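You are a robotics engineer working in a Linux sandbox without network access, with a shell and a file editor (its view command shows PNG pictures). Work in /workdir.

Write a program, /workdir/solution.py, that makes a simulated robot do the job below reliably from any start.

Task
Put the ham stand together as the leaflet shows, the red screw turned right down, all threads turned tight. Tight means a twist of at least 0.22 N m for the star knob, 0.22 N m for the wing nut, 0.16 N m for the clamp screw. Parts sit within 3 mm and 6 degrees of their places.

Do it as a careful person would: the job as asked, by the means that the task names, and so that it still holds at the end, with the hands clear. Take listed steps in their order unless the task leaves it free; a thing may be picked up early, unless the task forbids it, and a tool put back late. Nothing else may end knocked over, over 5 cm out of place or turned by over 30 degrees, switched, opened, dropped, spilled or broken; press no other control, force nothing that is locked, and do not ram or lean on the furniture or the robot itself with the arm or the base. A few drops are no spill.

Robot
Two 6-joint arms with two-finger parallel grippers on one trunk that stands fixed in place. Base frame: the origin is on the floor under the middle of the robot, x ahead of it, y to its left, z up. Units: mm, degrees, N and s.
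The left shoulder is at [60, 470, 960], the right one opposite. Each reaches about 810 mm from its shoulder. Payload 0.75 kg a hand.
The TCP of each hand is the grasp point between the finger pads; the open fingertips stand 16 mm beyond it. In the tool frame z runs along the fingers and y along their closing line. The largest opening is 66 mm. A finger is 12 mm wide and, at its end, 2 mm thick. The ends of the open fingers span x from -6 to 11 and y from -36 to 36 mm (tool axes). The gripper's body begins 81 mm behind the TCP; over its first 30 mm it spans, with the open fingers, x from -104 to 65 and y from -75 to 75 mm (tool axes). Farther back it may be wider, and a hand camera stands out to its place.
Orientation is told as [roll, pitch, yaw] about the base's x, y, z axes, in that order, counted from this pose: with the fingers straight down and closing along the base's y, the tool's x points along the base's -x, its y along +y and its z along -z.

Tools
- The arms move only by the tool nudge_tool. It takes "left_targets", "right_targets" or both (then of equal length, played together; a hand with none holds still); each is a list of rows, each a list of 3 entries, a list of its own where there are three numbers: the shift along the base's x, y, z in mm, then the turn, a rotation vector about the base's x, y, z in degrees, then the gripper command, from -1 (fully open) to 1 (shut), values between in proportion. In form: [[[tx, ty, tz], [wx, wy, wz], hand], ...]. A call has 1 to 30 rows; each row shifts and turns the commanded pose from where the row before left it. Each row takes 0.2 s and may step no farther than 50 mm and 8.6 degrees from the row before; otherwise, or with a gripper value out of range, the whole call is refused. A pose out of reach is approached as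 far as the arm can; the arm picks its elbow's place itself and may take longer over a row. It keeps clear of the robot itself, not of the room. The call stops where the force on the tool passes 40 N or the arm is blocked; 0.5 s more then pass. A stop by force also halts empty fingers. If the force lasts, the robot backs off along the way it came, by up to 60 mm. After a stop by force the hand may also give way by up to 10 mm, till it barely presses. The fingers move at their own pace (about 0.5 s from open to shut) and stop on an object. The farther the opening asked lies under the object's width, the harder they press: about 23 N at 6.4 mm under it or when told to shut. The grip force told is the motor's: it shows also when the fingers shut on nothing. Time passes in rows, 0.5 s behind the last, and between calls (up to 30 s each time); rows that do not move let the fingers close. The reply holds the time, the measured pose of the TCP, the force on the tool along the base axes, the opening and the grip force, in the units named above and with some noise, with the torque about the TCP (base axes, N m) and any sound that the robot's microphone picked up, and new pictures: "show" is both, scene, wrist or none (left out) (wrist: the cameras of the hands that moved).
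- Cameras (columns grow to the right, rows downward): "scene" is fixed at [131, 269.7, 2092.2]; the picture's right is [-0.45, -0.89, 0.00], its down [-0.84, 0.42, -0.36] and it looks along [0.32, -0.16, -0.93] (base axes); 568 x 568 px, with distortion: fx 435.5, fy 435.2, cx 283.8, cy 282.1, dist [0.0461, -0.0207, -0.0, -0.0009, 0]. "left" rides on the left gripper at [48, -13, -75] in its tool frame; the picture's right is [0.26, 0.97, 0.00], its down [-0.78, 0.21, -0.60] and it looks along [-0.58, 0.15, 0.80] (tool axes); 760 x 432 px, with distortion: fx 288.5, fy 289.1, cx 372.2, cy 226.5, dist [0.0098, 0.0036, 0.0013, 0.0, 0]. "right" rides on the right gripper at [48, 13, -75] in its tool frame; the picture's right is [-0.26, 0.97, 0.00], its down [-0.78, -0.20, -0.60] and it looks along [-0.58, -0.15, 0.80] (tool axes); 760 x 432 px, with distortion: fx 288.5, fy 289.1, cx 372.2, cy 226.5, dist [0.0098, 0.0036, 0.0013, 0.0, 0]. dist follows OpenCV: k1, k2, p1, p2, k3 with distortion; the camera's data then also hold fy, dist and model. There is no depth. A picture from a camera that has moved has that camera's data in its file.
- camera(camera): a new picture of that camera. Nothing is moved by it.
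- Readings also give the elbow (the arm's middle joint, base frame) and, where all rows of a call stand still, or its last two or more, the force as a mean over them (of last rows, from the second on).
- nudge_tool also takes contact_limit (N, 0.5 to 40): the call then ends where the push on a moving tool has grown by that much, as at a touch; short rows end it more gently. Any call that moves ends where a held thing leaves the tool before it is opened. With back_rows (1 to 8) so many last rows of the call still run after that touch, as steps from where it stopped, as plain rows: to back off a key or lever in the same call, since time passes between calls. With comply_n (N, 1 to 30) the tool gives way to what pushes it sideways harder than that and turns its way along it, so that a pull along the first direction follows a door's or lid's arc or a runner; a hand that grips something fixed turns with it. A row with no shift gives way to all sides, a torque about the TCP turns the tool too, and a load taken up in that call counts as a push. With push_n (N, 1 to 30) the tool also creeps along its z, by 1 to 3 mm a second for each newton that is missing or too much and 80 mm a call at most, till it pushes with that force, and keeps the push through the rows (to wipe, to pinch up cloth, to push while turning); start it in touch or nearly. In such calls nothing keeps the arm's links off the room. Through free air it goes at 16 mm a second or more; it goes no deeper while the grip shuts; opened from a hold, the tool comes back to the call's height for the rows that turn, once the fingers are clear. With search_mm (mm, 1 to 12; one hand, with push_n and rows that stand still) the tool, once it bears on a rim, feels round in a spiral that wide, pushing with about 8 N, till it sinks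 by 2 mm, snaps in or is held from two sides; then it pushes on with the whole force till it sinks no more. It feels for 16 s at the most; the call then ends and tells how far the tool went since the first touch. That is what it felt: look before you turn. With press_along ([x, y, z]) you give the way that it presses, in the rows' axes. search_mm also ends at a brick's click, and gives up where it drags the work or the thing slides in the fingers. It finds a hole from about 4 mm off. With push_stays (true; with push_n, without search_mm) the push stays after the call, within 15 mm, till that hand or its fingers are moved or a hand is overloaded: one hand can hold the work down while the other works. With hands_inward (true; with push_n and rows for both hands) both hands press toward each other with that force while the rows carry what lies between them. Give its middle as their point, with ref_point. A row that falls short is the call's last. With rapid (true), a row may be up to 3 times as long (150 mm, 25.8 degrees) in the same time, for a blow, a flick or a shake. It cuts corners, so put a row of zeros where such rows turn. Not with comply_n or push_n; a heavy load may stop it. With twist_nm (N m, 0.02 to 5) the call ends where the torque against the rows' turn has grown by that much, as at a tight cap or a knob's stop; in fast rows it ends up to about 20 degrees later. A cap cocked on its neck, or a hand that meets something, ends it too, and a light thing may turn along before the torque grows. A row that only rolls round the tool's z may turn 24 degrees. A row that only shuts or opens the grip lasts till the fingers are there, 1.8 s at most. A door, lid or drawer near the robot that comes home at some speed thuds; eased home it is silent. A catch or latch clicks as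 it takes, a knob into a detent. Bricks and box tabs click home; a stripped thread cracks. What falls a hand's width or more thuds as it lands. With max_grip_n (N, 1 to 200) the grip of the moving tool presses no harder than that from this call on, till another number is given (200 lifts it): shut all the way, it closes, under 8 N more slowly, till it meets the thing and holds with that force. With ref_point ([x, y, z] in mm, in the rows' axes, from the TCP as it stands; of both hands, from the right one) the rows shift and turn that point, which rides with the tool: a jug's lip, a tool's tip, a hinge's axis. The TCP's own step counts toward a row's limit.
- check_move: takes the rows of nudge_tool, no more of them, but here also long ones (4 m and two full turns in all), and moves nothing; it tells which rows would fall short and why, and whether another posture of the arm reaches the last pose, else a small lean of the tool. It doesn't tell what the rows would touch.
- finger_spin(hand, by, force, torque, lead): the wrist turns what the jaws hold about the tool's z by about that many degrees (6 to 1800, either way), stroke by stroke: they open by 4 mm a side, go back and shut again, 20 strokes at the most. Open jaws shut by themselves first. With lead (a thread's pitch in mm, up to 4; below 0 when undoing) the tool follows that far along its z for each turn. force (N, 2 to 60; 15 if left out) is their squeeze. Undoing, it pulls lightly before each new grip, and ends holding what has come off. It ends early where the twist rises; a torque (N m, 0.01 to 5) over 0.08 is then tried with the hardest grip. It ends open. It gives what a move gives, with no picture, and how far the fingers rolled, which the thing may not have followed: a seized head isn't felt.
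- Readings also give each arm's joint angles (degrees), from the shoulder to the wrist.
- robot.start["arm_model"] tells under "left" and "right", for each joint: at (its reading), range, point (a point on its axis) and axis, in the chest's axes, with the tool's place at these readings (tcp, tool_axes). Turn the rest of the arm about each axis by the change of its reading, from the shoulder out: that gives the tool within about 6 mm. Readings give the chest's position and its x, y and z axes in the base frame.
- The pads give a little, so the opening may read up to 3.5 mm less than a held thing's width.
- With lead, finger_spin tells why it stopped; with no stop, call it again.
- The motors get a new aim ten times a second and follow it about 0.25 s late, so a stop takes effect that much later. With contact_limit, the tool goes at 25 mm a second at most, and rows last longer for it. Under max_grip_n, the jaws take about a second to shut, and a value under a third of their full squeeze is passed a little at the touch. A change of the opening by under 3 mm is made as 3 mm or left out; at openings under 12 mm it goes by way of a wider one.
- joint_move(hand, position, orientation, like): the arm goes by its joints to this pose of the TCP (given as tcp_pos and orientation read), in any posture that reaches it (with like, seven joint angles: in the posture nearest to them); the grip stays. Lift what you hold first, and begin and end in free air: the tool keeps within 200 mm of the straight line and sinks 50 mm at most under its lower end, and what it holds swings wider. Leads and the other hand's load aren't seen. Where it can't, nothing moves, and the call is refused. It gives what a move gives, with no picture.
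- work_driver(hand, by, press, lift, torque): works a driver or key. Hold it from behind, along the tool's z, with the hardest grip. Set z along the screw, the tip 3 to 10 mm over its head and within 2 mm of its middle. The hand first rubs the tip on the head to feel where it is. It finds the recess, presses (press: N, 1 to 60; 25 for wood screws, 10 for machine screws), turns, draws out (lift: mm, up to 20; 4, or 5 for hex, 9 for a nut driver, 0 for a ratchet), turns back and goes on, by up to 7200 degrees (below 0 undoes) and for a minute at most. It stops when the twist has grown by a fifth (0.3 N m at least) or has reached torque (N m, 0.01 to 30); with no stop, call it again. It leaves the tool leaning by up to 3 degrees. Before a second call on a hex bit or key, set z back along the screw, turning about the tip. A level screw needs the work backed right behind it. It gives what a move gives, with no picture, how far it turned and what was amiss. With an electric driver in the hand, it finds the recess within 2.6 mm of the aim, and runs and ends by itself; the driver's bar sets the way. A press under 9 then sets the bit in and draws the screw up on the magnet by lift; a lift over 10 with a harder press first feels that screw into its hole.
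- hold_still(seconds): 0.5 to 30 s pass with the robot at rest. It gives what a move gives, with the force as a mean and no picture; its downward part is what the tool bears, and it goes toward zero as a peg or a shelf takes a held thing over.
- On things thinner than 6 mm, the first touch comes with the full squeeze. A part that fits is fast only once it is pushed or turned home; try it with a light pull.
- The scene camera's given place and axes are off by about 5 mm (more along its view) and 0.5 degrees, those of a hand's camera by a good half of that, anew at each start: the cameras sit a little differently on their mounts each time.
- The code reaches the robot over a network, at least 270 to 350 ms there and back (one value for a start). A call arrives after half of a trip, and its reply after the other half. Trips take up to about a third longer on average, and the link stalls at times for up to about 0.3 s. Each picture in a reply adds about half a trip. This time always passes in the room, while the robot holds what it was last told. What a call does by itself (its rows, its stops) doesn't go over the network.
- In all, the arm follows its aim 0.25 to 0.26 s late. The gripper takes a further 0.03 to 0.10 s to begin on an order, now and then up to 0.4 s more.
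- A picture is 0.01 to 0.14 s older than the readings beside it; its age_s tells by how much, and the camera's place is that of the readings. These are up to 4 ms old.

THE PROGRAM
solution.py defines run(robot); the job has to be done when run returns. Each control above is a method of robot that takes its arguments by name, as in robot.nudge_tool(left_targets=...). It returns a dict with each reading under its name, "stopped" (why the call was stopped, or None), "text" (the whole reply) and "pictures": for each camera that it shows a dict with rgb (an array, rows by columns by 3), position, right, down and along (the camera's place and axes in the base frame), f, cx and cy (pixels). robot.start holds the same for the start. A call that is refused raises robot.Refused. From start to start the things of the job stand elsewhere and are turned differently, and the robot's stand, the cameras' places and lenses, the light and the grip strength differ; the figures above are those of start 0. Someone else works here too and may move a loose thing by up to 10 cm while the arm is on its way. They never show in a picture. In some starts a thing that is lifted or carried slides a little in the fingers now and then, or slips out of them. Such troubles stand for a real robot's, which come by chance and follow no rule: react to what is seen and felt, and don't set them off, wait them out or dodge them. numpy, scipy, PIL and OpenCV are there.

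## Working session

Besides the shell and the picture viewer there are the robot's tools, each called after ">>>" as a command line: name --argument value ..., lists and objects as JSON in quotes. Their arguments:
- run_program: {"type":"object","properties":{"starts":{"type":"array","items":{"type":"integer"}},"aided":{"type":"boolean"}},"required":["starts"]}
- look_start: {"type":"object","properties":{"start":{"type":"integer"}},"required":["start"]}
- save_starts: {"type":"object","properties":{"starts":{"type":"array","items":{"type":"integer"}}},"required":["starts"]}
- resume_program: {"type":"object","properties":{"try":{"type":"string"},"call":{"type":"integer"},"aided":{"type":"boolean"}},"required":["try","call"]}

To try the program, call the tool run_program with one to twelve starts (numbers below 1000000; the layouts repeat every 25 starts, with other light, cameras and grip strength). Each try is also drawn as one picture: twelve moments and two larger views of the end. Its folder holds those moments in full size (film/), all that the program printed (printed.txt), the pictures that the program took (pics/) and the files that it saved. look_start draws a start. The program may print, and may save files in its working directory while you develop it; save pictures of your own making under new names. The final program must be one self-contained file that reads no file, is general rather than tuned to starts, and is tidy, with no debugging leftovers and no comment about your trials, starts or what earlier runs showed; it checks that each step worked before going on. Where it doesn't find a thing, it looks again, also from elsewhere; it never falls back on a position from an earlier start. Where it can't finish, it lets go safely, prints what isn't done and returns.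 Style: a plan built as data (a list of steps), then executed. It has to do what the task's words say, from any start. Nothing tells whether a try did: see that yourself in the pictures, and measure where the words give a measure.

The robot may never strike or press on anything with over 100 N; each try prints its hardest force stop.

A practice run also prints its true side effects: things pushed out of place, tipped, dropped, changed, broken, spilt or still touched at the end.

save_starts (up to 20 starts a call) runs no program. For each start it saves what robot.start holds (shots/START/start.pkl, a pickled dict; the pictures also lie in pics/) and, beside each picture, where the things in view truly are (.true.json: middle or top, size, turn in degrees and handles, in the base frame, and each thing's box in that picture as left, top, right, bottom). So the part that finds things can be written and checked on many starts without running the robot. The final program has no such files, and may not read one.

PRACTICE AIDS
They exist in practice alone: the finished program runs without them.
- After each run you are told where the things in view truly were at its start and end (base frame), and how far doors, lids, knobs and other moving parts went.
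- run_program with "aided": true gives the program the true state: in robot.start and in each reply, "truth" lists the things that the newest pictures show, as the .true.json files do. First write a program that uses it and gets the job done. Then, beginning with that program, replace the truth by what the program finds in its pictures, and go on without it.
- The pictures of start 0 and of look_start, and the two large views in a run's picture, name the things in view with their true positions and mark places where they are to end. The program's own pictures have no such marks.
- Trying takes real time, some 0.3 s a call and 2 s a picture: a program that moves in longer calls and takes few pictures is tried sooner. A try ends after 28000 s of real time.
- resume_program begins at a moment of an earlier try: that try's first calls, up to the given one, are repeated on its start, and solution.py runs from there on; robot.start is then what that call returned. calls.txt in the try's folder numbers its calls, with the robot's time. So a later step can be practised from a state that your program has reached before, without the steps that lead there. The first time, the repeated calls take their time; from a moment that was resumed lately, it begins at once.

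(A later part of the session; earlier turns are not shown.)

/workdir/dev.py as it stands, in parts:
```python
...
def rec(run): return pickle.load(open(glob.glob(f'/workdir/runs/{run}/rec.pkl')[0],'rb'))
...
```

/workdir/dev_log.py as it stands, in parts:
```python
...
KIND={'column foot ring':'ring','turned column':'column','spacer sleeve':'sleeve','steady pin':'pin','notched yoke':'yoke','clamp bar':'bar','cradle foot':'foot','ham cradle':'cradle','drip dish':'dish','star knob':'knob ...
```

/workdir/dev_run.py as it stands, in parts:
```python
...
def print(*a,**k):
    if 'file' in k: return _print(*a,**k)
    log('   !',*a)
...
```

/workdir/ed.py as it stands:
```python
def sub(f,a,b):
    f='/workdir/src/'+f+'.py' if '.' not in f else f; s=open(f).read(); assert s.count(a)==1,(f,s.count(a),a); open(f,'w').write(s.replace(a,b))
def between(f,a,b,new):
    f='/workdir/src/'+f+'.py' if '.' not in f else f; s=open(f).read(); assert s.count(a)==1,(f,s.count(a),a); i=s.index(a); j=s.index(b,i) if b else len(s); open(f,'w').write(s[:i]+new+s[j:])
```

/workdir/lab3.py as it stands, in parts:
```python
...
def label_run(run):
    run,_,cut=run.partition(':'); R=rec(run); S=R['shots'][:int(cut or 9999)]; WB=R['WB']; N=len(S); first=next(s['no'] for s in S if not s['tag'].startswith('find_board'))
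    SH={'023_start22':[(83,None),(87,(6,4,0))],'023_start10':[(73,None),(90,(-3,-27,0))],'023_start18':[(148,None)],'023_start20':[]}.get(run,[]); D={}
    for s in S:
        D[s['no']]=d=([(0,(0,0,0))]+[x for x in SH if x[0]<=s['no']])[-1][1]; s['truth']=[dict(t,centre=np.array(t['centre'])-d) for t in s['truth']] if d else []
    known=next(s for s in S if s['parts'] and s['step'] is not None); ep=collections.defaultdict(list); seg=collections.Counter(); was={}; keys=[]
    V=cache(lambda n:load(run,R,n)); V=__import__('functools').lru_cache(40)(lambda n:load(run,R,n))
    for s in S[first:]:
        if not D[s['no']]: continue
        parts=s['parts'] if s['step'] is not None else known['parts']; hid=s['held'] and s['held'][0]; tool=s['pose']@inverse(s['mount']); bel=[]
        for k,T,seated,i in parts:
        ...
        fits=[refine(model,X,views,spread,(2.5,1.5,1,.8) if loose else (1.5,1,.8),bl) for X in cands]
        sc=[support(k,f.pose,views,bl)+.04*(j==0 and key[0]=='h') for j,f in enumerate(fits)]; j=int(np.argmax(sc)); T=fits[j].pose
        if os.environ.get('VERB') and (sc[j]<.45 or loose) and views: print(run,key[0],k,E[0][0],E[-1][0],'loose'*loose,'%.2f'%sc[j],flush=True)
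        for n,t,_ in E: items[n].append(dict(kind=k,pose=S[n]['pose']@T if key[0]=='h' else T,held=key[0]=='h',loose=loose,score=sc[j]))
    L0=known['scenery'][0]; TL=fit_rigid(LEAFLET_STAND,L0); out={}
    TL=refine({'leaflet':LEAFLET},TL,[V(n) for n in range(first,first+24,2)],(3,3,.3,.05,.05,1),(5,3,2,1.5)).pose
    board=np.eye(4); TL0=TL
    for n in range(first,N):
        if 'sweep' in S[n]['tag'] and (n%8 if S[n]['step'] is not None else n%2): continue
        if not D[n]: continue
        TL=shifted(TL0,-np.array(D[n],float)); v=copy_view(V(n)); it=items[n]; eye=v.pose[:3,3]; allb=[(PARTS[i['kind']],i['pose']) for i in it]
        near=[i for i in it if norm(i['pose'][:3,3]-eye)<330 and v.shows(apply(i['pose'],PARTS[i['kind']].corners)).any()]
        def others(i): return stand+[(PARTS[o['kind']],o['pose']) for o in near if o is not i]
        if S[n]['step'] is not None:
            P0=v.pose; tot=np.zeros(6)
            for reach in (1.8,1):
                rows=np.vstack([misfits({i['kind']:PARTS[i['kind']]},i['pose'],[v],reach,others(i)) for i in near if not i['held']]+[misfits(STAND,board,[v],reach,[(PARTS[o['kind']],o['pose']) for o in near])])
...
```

```bash
cd /workdir; export OPENBLAS_NUM_THREADS=1; head -30 dev.py | cut -c1-220; cat > /tmp/q.py <<'E'
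from dev import *
for r in (132,141,140,147,138,146):
    R=rec('025_start%d'%r); last=None; out=[]
    for s in R['shots']:
        for t in s['truth']:
            if 'foot' in t['name'] and KIND.get(t['name'])=='foot' and s['step'] and s['step']>0:
                c=(np.array(t['centre'])-R['WB']).round(0); c=np.r_[c,t['yaw']]
                if last is None or abs(c-last).max()>1.5: out.append((s['no'],c.tolist())); last=c
    print(r,len(R['shots']),out)
E
PYTHONPATH=. python /tmp/q.py; grep -h "rush" runs/025_start1{38,46,40,47,32}/log.txt | sed 's/.*F \[[^]]*\] //' | awk -F'[][]' '{print $2}' | awk '{print int($3+100.5)-100}' | sort -n | uniq -c | tr '\n' ';'; grep -n "pinch 2" runs/025_start146/log.txt | head; sed -n 1,60p train.py | cut -c1-250
```

```text
import glob,sys
for f in sorted(glob.glob('/workdir/src/*.py'))+['/workdir/dev_log.py']: exec(compile(open(f).read(),f,'exec'))
class Fake:
    def __init__(s,start): s.start=start
def loadrun(run):
    D=pickle.load(open(f'/workdir/runs/{run}/data.pkl','rb')); arms={h:Arm(Fake(D['start']),h) for h in SHOULDERS}; V=[]
    for a in arms.values(): a.base=shifted(a.base,-D['W'])
    for s in D['shots']:
        p=dict(s['pic'],rgb=cv2.imread(f'/workdir/runs/{run}/'+s['file'])[...,::-1].copy())
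        if s['side']=='scene': v=View(p,arms['left'],arms['left'].joints,0); v.arm=None
        else: a=arms[s['side']]; a.opening=s['opening']; v=View(p,a,s['joints'],a.opening)
        v.shot=s; V.append(v)
    return D,arms,V
def sheet(ims,cols,k=1,name='view/a.png'):
    ims=[cv2.resize(i,None,fx=k,fy=k,interpolation=cv2.INTER_AREA if k<1 else cv2.INTER_CUBIC) for i in ims]
    while len(ims)%cols: ims.append(np.zeros_like(ims[0]))
    cv2.imwrite('/workdir/'+name,np.vstack([np.hstack(ims[i:i+cols]) for i in range(0,len(ims),cols)])[...,::-1])
def loadcal(run):
    D,arms,V=loadrun(run); out,P=pickle.load(open(f'/workdir/runs/{run}/cal.pkl','rb'))
    for h,a in arms.items(): a.base,a.offsets,a.mount,a.X=out[h]
    for v,p in zip(V,P): v.pose=p
    return D,arms,V
def rect(v,o,u,w,W,H,k=4,gain=1.2,grid=10):
    a,b=np.meshgrid((np.arange(int(W*k))+.5)/k-W/2,H/2-(np.arange(int(H*k))+.5)/k)
    uv=v.project(np.array(o)+a[...,None]*np.array(u)+b[...,None]*np.array(w)).astype('f')
    im=cv2.remap(v.rgb,uv[...,0],uv[...,1],cv2.INTER_CUBIC); im=(255*np.clip(im/255*gain,0,1)**.8).astype(np.uint8); ov=im.copy()
    for t in range(-900,901,grid) if grid else []:
        X_=int((t+W/2)*k); Y_=int((H/2-t)*k); col=(255,0,0) if t==0 else (0,255,255)
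        cv2.line(ov,(X_,0),(X_,im.shape[0]),col,1); cv2.line(ov,(0,Y_),(im.shape[1],Y_),col,1)
    return cv2.addWeighted(im,.75,ov,.25,0)
      5 -1;     59 0;     33 1;     22 2;      1 5;      1 12;156:[651 1393]   pick right at [ 184. -563.    9.] cost 15.7 pinch 2 tilt 47 hold (54.0 -7.1 23.6|-101 101 42)
160:[670 1419]   pick right at [ 184. -563.    9.] cost 21.5 pinch 2 tilt 47 hold (54.0 -7.1 23.6|-101 101 42)
164:[690 1456]   pick right at [ 184. -564.    8.] cost 25.0 pinch 2 tilt 47 hold (54.0 4.9 21.5|101 101 -42)
183:[758 1594]   pick right at [ -31. -447.   16.] cost 6.3 pinch 2 tilt 45 hold (54.0 -7.1 23.6|-101 101 42)
190:[779 1628]   pick right at [ -74. -389.   16.] cost 5.3 pinch 2 tilt 45 hold (54.0 -10.6 20.1|-101 -101 -42)
# usage: train.py OUT STEPS LR [INIT] ; data/*.jpg (RGB order) + *.png labels
import os,sys; os.environ['OPENBLAS_NUM_THREADS']='1'
import numpy as np,cv2,glob,pickle,time
from scipy.linalg.blas import sgemm
cv2.setNumThreads(1); F=np.float32
E=lambda k,d:type(d)(os.environ.get(k,d))
CH=eval(E('CH','(24,56,96,112,112)')); MIX=np.array([[.55,4,-2.5],[.55,-4,-2.5],[.55,0,5]],F)
EQ=E('EQ',4)
def expand(W,kind):
    """W: (k,k,in,out/EQ) -> matrix (k*k*in, out); kinds: first (plain input), mid, head (plain output)"""
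    if kind=='bias': return np.tile(W,EQ)
    if kind=='hb': return W
    if kind=='head': return np.tile(W[0,0],(EQ,1))
    f=np.concatenate([np.rot90(W if kind=='first' else np.roll(W,r*W.shape[2]//EQ,2),r) for r in range(EQ)],3)
    if kind=='first': f=f.reshape(3,2,3,2,4,-1).transpose(0,2,1,3,4,5)
    return f.reshape(-1,f.shape[-1])
def spec():
    S=[('first',6,4,CH[0],1)]
    blk=lambda c:[('mid',3,c,c,1),('mid',1,c,c,.3)]
    for a,b in zip(CH,CH[1:]): S+=[('mid',1,a,b,.7)]+blk(b)
    S+=blk(CH[-1])
    for l in range(len(CH)-2,-1,-1): S+=[('mid',1,CH[l+1],CH[l],.4)]+blk(CH[l])+([('head',1,CH[l],17,.1)] if l<3 else [])
    return S
SPEC=spec()
def init(rng):
    P=[]
    for kind,k,i,o,g in SPEC:
        sh=(k,k,i//EQ,o) if kind=='head' else (k,k,i,o//EQ); P+=[rng.normal(0,g*(2/i/k/k)**.5,sh).astype(F),np.zeros(sh[3],F)]
    P[-1][0]=3; P[-1][16]=-3
    return P
IDX=None
def full(P):
    global IDX
    if IDX is None:
        ar=lambda p:np.arange(p.size).reshape(p.shape); IDX=[(expand(ar(P[2*j]),s[0]),expand(ar(P[2*j+1]),'hb' if s[0]=='head' else 'bias')) for j,s in enumerate(SPEC)]
    return [np.vstack([P[2*j].ravel()[a],P[2*j+1][b]]) for j,(a,b) in enumerate(IDX)]
def gather(G,P):
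    out=[]
    for j,(a,b) in enumerate(IDX): out+=[np.bincount(a.ravel(),G[j][:-1].ravel()).reshape(P[2*j].shape).astype(F),np.bincount(b,G[j][-1]).astype(F)]
    return out
def up(x): return cv2.resize(x,None,fx=2,fy=2,interpolation=cv2.INTER_LINEAR)
K4=np.array([.25,.75,.75,.25],F)
def upT(g): return np.ascontiguousarray(cv2.sepFilter2D(g,-1,K4,K4,anchor=(1,1),borderType=cv2.BORDER_REPLICATE)[::2,::2])
def s2d(x): h,w,c=x.shape; return x.reshape(h//2,2,w//2,2*c).transpose(0,2,1,3).reshape(h//2,w//2,4*c)
def d2s(x): h,w,c=x.shape; return x.reshape(h,w,2,c//2).transpose(0,2,1,3).reshape(2*h,2*w,c//4)
def padded(x):
    h,w,c=x.shape; p=np.zeros((h+3,w+2,c),F); p[1:h+1,1:w+1]=x; return p.reshape(-1,c)
def corr(p,Ws,h,w,bias):
    n=h*(w+2); y=np.empty((n,Ws[0].shape[1]),F); y[:]=bias
    for a in range(0,n,1500):
        b=min(n,a+1500)
        for k in range(9): o=k//3*(w+2)+k%3; sgemm(1.,Ws[k].T,p[a+o:b+o].T,1.,y[a:b].T,overwrite_c=1)
    return y.reshape(h,w+2,-1)[:,:w]
def conv(x,W):
    h,w,c=x.shape; p=padded(x); Ws=W[:-1].reshape(9,c,-1); y=np.maximum(corr(p,Ws,h,w,W[-1]),0)
    def back(g,G,need=True):
        g=g*(y>0); q=padded(g); n=h*(w+2); gq=q[w+3:w+3+n]; Gs=G[:-1].reshape(9,c,-1)
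        for a in range(0,n,1000):
            b=min(n,a+1000)
            for k in range(9): o=k//3*(w+2)+k%3; Gs[k]+=p[a+o:b+o].T@gq[a:b]Traceback (most recent call last):
  File "/tmp/q.py", line 1, in <module>
    from dev import *
  File "/workdir/dev.py", line 2, in <module>
    for f in sorted(glob.glob('/workdir/src/*.py'))+['/workdir/dev_log.py']: exec(compile(open(f).read(),f,'exec'))
                                                                             ~~~~^^^^^^^^^^^^^^^^^^^^^^^^^^^^^^^^^^
  File "/workdir/src/00_head.py", line 10, in <module>
    import cv2
ModuleNotFoundError: No module named 'cv2'
```

```bash
cd /workdir; export OPENBLAS_NUM_THREADS=1; cp /tmp/q.py q.py; python q.py; sed -n 60,200p train.py | grep -n -i -E "boost|weight|keep|glob|cache|pin" | cut -c1-330; ls data | wc -l; wc -l keep.txt; cat label.py | cut -c1-260
```

```text
132 611 [(64, [1.0, -146.0, 47.0, 180.0]), (76, [1.0, -146.0, 47.0, -180.0]), (79, [-1.0, -146.0, 47.0, 179.0]), (80, [1.0, -147.0, 47.0, -180.0]), (81, [3.0, -146.0, 47.0, -179.0]), (88, [9.0, -143.0, 47.0, -179.0]), (98, [9.0, -143.0, 47.0, 180.0]), (105, [18.0, -139.0, 47.0, -180.0]), (404, [18.0, -140.0, 47.0, -178.0])]
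141 423 [(59, [1.0, -144.0, 47.0, 0.0]), (74, [-1.0, -145.0, 47.0, -1.0]), (101, [-1.0, -143.0, 47.0, 0.0]), (120, [7.0, -111.0, 47.0, 0.0])]
140 795 [(232, [1.0, -144.0, 47.0, -179.0]), (344, [-2.0, -144.0, 47.0, 180.0]), (349, [-1.0, -146.0, 47.0, 180.0]), (352, [-1.0, -144.0, 47.0, 179.0])]
147 219 [(45, [1.0, -146.0, 47.0, 180.0]), (62, [1.0, -146.0, 47.0, -180.0]), (65, [-1.0, -146.0, 47.0, -180.0]), (68, [0.0, -146.0, 47.0, 180.0]), (69, [0.0, -146.0, 47.0, -180.0]), (72, [0.0, -145.0, 47.0, 180.0]), (76, [0.0, -145.0, 47.0, -180.0]), (88, [2.0, -144.0, 47.0, -179.0])]
138 223 [(65, [1.0, -145.0, 47.0, -180.0]), (111, [-1.0, -145.0, 47.0, -180.0]), (115, [-1.0, -145.0, 47.0, 179.0])]
146 162 [(42, [2.0, -144.0, 47.0, 0.0]), (56, [0.0, -145.0, 47.0, 0.0])]
103:    files=sorted(glob.glob('/workdir/data/*.jpg')); hold=E('HOLD','start27,014_start3,014_start2').split(','); D=Data([f for f in files if not any(h in f for h in hold)],rng); QS=E('Q',0.); EV=E('EV',500); NB=E('NB',12)
11186
4119 keep.txt
from dev import *
KINDS=['']+list(PARTS)+['board','post','leaflet']
FENCE=Shape(FITTINGS[-4:]); BLOCK=[(Shape([p]),np.eye(4)) for p in WORKPLACE+FITTINGS[:-4]]; VAGUE=[(Shape([p]),np.eye(4)) for p in CLUTTER[3:]]
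def cast(v,R,sh,T):
    """depth image of a shape, in its bounding window"""
    d=np.full(R.shape[:2],np.inf,'f'); back=inverse(T); eye=apply(back,v.pose[:3,3])
    for piece,pl in zip(sh.pieces,sh.planes):
        loc=v.local(apply(T,piece))
        if loc[:,2].max()<5: continue
        x0,y0,x1,y1=0,0,*v.size
        if loc[:,2].min()>5: u=v.pixels(loc); m=3+np.ptp(u,axis=0).max()*.02; x0,y0=np.clip(u.min(0)-m,0,v.size).astype(int); x1,y1=np.clip(u.max(0)+m,0,v.size).astype(int)
        if x1<=x0 or y1<=y0: continue
        r=(R[y0:y1,x0:x1].reshape(-1,3)@back[:3,:3].T.astype('f')).T; en=np.zeros(r.shape[1],'f'); lv=np.full(r.shape[1],np.inf,'f')
        for p in pl.astype('f'):
            s=p[:3]@r; h=np.float32(p[:3]@eye+p[3])
            with np.errstate(all='ignore'): t=-h/s
            if h>0: en=np.maximum(en,np.where(s<0,t,np.inf))
            else: lv=np.minimum(lv,np.where(s>0,t,np.inf))
        np.minimum(d[y0:y1,x0:x1],np.where(en<lv,en,np.inf).reshape(y1-y0,x1-x0),out=d[y0:y1,x0:x1])
    return d
def render(v,things,unsure=(),lost=None):
    """label image: class | 16*hole ; 64 = ignore ; 128 = finger.  things: (kind, shape, pose)"""
    gy,gx=np.mgrid[:v.size[1],:v.size[0]]; R=v.rays(np.c_[gx.ravel(),gy.ravel()]).reshape(gx.shape+(3,)).astype('f')
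    depth=np.full(gx.shape,np.inf,'f'); L=np.zeros(gx.shape,np.uint8); eye=v.pose[:3,3]
    for sh,T in BLOCK: depth=np.minimum(depth,cast(v,R,sh,T)+1.5)
    for k,sh,T in list(things)+[('board',BOARD,np.eye(4)),('board',FENCE,np.eye(4)),('post',POSTS,np.eye(4))]:
        d=cast(v,R,sh,T); m=d<depth
        if not m.any(): continue
        depth[m]=d[m]; L[m]=KINDS.index(k); back=inverse(T); e=apply(back,eye)
        if sh.mouths:
            ii=np.nonzero(m); X=e+(R[ii]@back[:3,:3].T)*d[ii][:,None]
            for rim,f in sh.mouths:
                if (e-rim.mean(0))@f<=0: continue
                c=np.nonzero((abs(X[:,2]-rim[0,2])<.05)&(X[:,:2]>rim.min(0)[:2]).all(1)&(X[:,:2]<rim.max(0)[:2]).all(1))[0]
                if len(rim)>4: c=c[norm(X[c,:2]-rim.mean(0)[:2],axis=1)<np.ptp(rim[:,0])/2]
                L[ii[0][c],ii[1][c]]|=16
    for sh,T in VAGUE: L[(cast(v,R,sh,T)<depth-12)&(L>0)&(L!=15)]|=64
    for sh,T in unsure: L[(cast(v,R,sh,T)<depth+1)&(L!=15)]|=64
    if lost is not None:
        G=eye+R*((15-eye[2])/np.minimum(R[...,2:],-1e-6)); L[(L==0)&(G[...,:2]>lost[0]).all(-1)&(G[...,:2]<lost[1]).all(-1)]|=64
    L[v.covered>0]=128
    return L
COL=np.array([(0,0,0),(0,255,255),(255,128,0),(128,255,128),(255,255,0),(0,128,255),(255,0,255),(255,0,0),(0,255,0),(255,255,255),(128,0,255),(0,128,128),(255,128,128),(128,96,0),(128,200,255),(90,90,60)],np.uint8)
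def show(rgb,L):
    c=COL[L&15].copy(); c[(L&16)>0]//=3; c[(L&64)>0]=(70,0,0); c[L==128]=(0,0,90); return cv2.addWeighted(rgb,.5,c,.6,0)
def save(name,v,L):
    os.makedirs('/workdir/data',exist_ok=True); cv2.imwrite(f'/workdir/data/{name}.jpg',v.rgb,[cv2.IMWRITE_JPEG_QUALITY,96]); cv2.imwrite(f'/workdir/data/{name}.png',L)
if __name__=='__main__':
    ims=[]
    for run in RUNS[int(sys.argv[1])::2]:
        D,arms,V=loadal(run); P=pickle.load(open(f'runs/{run}/parts1.pkl','rb')); TL=pickle.load(open(f'runs/{run}/leaf2.pkl','rb'))
        n={k:sum(p['kind']==k for p in P) for k in PARTS}; moved={'36':'knob','38':'yoke'}.get(run[-2:])
        th=[(p['kind'],PARTS[p['kind']],p['pose']) for p in P]+[('leaflet',LEAFLET,TL)]
        un=[(Shape([LEAFLET_STAND]),TL)]+[(Shape([box(*zip(sh.low-3,sh.high+3))]),T) for k,sh,T in th if k==moved]
        for i,v in enumerate(V):
            if not v.arm: continue
            L=render(v,th,un,((-150,-660),(280,-50)) if n['screw']<1 or n['nut']<2 else None); save(f'{run}_{i:03d}',v,L)
            if i%9==5 and len(ims)<12: ims.append(show(v.rgb,L))
    if sys.argv[1]=='0': sheet(ims,3,.66)
```

```bash
cd /workdir; export OPENBLAS_NUM_THREADS=1; cp -r src src_025; python - <<'E'
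from ed import *
sub('lab3.py',"'023_start20':[]}","'023_start20':[],'025_start132':[(80,None),(108,(17,7,0)),(400,None)],'025_start141':[(115,None),(123,(7,33,0))]}")
sub('lab3.py',"if 'sweep' in S[n]['tag'] and (n%8 if","if 'sweep' in S[n]['tag'] and (n%5 if")
E
(for r in 147 140 132 138 146 141; do nice python lab3.py 025_start$r; done > lab25.log 2>&1 &) ; sed -n 60,140p train.py | cut -c1-420
```

```text
            for k in range(9): o=k//3*(w+2)+k%3; Gs[k]+=p[a+o:b+o].T@gq[a:b]
        G[-1]+=np.ones(n,F)@gq
        if need: return corr(q,np.ascontiguousarray(Ws[::-1].transpose(0,2,1)),h,w,0)
    return y,back
def lin(x,W,relu=False):
    h,w,c=x.shape; f=x.reshape(-1,c); y=f@W[:-1]+W[-1]
    if relu: np.maximum(y,0,out=y)
    def back(g,G):
        g=g.reshape(h*w,-1)
        if relu: g=g*(y>0)
        G[:-1]+=f.T@g; G[-1]+=np.ones(len(g),F)@g; return (g@W[:-1].T).reshape(h,w,c)
    return y.reshape(h,w,-1),back
def nconv(x,W):
    c=x.shape[2]; r=1/np.sqrt(np.einsum('ijk,ijk->ij',x,x)[...,None]/F(c)+F(.1)); u=x*r; y,b=conv(u,W)
    def back(g,G): g=b(g,G); return (g-u*(np.einsum('ijk,ijk->ij',g,u)[...,None]/F(c)))*r
    return y,back
NORM=E('NORM',1)
def net(x,P):
    B=[]; it=iter(P); M=[]
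    def do(f,x,*a): y,b=f(x,next(it),*a); B.append(b); return y
    block=lambda x:x+do(lin,do(nconv if NORM else conv,x))
    x=do(conv,s2d(x)); S=[]
    for _ in CH[1:]:
        S.append(x); m=np.maximum(np.maximum(x[::2,::2],x[1::2,::2]),np.maximum(x[::2,1::2],x[1::2,1::2])); M.append((x,m)); x=block(do(lin,m))
    x=block(x); y=None
    for l in range(len(S)-1,-1,-1):
        x=block(S[l]+up(do(lin,x)))
        if l<3: y=do(lin,x)+(0 if y is None else up(y))
    def back(gy,G):
        Z=list(zip(B,G))
        def un(g,*a): b,Gi=Z.pop(); return b(g,Gi,*a)
        K=[]; g=0
        for l in range(len(S)):
            if l<3: g=g+un(gy); gy=upT(gy)
            g=g+un(un(g)); K.append(g); g=un(upT(g))
        g=g+un(un(g))
        for _ in S:
            g=un(g+un(un(g))); x,m=M.pop(); k=K.pop(); h,w,c=m.shape
            g=k+((x.reshape(h,2,w,2,c)==m[:,None,:,None])*g[:,None,:,None]).reshape(x.shape)
        un(g,False)
    return y,back
def prep(rgb,mask):
    x=cv2.log((rgb.astype(F)+12)/100)@MIX if E('LOG',1) else rgb.astype(F)/64-1.5
    return np.dstack([x*(mask==0)[...,None],mask.astype(F)])
class Data:
    def __init__(s,files,rng):
        s.rng=rng; s.new=[f.split('/')[-1][:3]>'012' for f in files]; s.I=[np.fromfile(f,np.uint8) for f in files]; s.L=[np.fromfile(f[:-3]+'png',np.uint8) for f in files]; s.spots=[[] for _ in range(17)]; s.sprites=[[] for _ in range(13)]
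        for i,f in enumerate(files):
            L=cv2.imdecode(s.L[i],0); C=np.where(L<64,L&15,99); im=None; new=f.split('/')[-1][:3]>='015'
            for k in range(17):
                y,x=np.nonzero(C[::2,::2]==k if k<16 else (L[::2,::2]&(16+64+128))==16)
                if len(y)<6: continue
                for j in rng.integers(len(y),size=int(np.clip(len(y)**.5/(6 if k in(0,13,15) else 5),1,8 if k in(0,13,15) else 16))*(E('NUT',3) if new and k==9 and len(y)>200 else 3 if new and k==12 and len(y)>60 else 1)): s.spots[k].append((i,int(2*x[j]),int(2*y[j])))
                if 0<k<13 and len(y)>150 and (rng.random()<E('SPR',.5) or new and k in(9,12)):
                    n,cc,st,_=cv2.connectedComponentsWithStats((C==k).astype(np.uint8))
                    for c in range(1,n):
                        x0,y0,w,h,ar=st[c]
                        if ar<600 or x0<4 or y0<4 or x0+w>756 or y0+h>428: continue
                        win=np.s_[y0-3:y0+h+3,x0-3:x0+w+3]; m=(cc[win]==c).astype(np.uint8); ring=cv2.dilate(m,np.ones((3,3)))>m
                        if np.mean((C[win][ring]!=0)&(C[win][ring]<13)&(k!=9)|(C[win][ring]==99))>.12: continue
                        if im is None: im=cv2.imdecode(s.I[i],1)
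                        s.sprites[k].append((im[win].copy(),L[win]*m))
        if E('VERB',0): print('spots',[len(a) for a in s.spots],'sprites',[len(a) for a in s.sprites],flush=True)
        p=np.ones(17); p[0]=5; p[9]=3.5; p[12]=3; p[10]=1.4; p[6]=1.6; p[3]=1.4; p[14]=2; p[15]=.5; p[16]=1.5; s.p=p/p.sum()
    def sample(s,N=E('N',160),plain=False):
        r=s.rng; k=r.choice(17,p=s.p); i,x,y=s.spots[k][r.integers(len(s.spots[k]))]; im=cv2.imdecode(s.I[i],1); L=cv2.imdecode(s.L[i],0)
        def aff(x,y,sc,to,an):
            M=cv2.getRotationMatrix2D((float(x),float(y)),an,sc); M[:,2]+=to-np.array([x,y])
            if r.random()<.5: M[0]*=-1; M[0,2]+=2*to[0]
            return M
        sc=np.exp(r.normal(.02,.17)) if r.random()<.93 or s.new[i] else r.uniform(1.3,2.2); M=aff(x,y,sc,r.uniform(N/5,N*.8,2),r.uniform(0,360) if r.random()<.6 else r.normal(0,10))
        im=cv2.warpAffine(im,M,(N,N),flags=cv2.INTER_CUBIC,borderMode=cv2.BORDER_REPLICATE).astype(F); L=cv2.warpAffine(L,M,(N,N),flags=cv2.INTER_NEAREST,borderValue=128)
        g0=im[L<128].mean()/110 if (L<128).any() else 1
        for _ in range(0 if plain else r.choice([0,0,0,0,1,1,2])):
            k=r.integers(1,13) if r.random()<.75 else 9; a,b=s.sprites[k][r.integers(len(s.sprites[k]))]; sc=np.exp(r.uniform(-.3,.6)); sc=min(sc,200/max(b.shape)); M=aff(b.shape[1]/2,b.shape[0]/2,sc,r.uniform(20,N-20,2),r.uniform(0,360))
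            a=cv2.warpAffine(a,M,(N,N),flags=cv2.INTER_CUBIC,borderMode=cv2.BORDER_REPLICATE).astype(F)*F(g0**.5*r.uniform(.75,1.2)); al=cv2.warpAffine((b>0).astype(F),M,(N,N))
            if sc>1.2: al=np.clip((cv2.GaussianBlur(al,(0,0),.45*sc)-.5)*sc*1.2+.5,0,1)
            b=k+16*(cv2.warpAffine(((b&16)>0).astype(F),M,(N,N))>.5); m=(al>.5)&(L<128); L[m]=b[m]; im+=(a-im)*cv2.GaussianBlur(al,(0,0),.6)[...,None]
        if r.random()<.12 and not plain:
            for _ in range(r.integers(1,3)): c=r.uniform(30,N-30,2); an=r.uniform(0,7); cv2.fillConvexPoly(L,np.array([c]+[c+400*np.array([np.cos(an+d),np.sin(an+d)]) for d in(0,r.uniform(.4,1.2))]).astype(np.int32),128)
        gain=cv2.resize(np.exp(r.normal(0,.08,(3,3))).astype(F),(N,N),interpolation=cv2.INTER_CUBIC)[...,None]*np.exp(r.normal(0,.02,3)+r.normal(0,.15)).astype(F)
```

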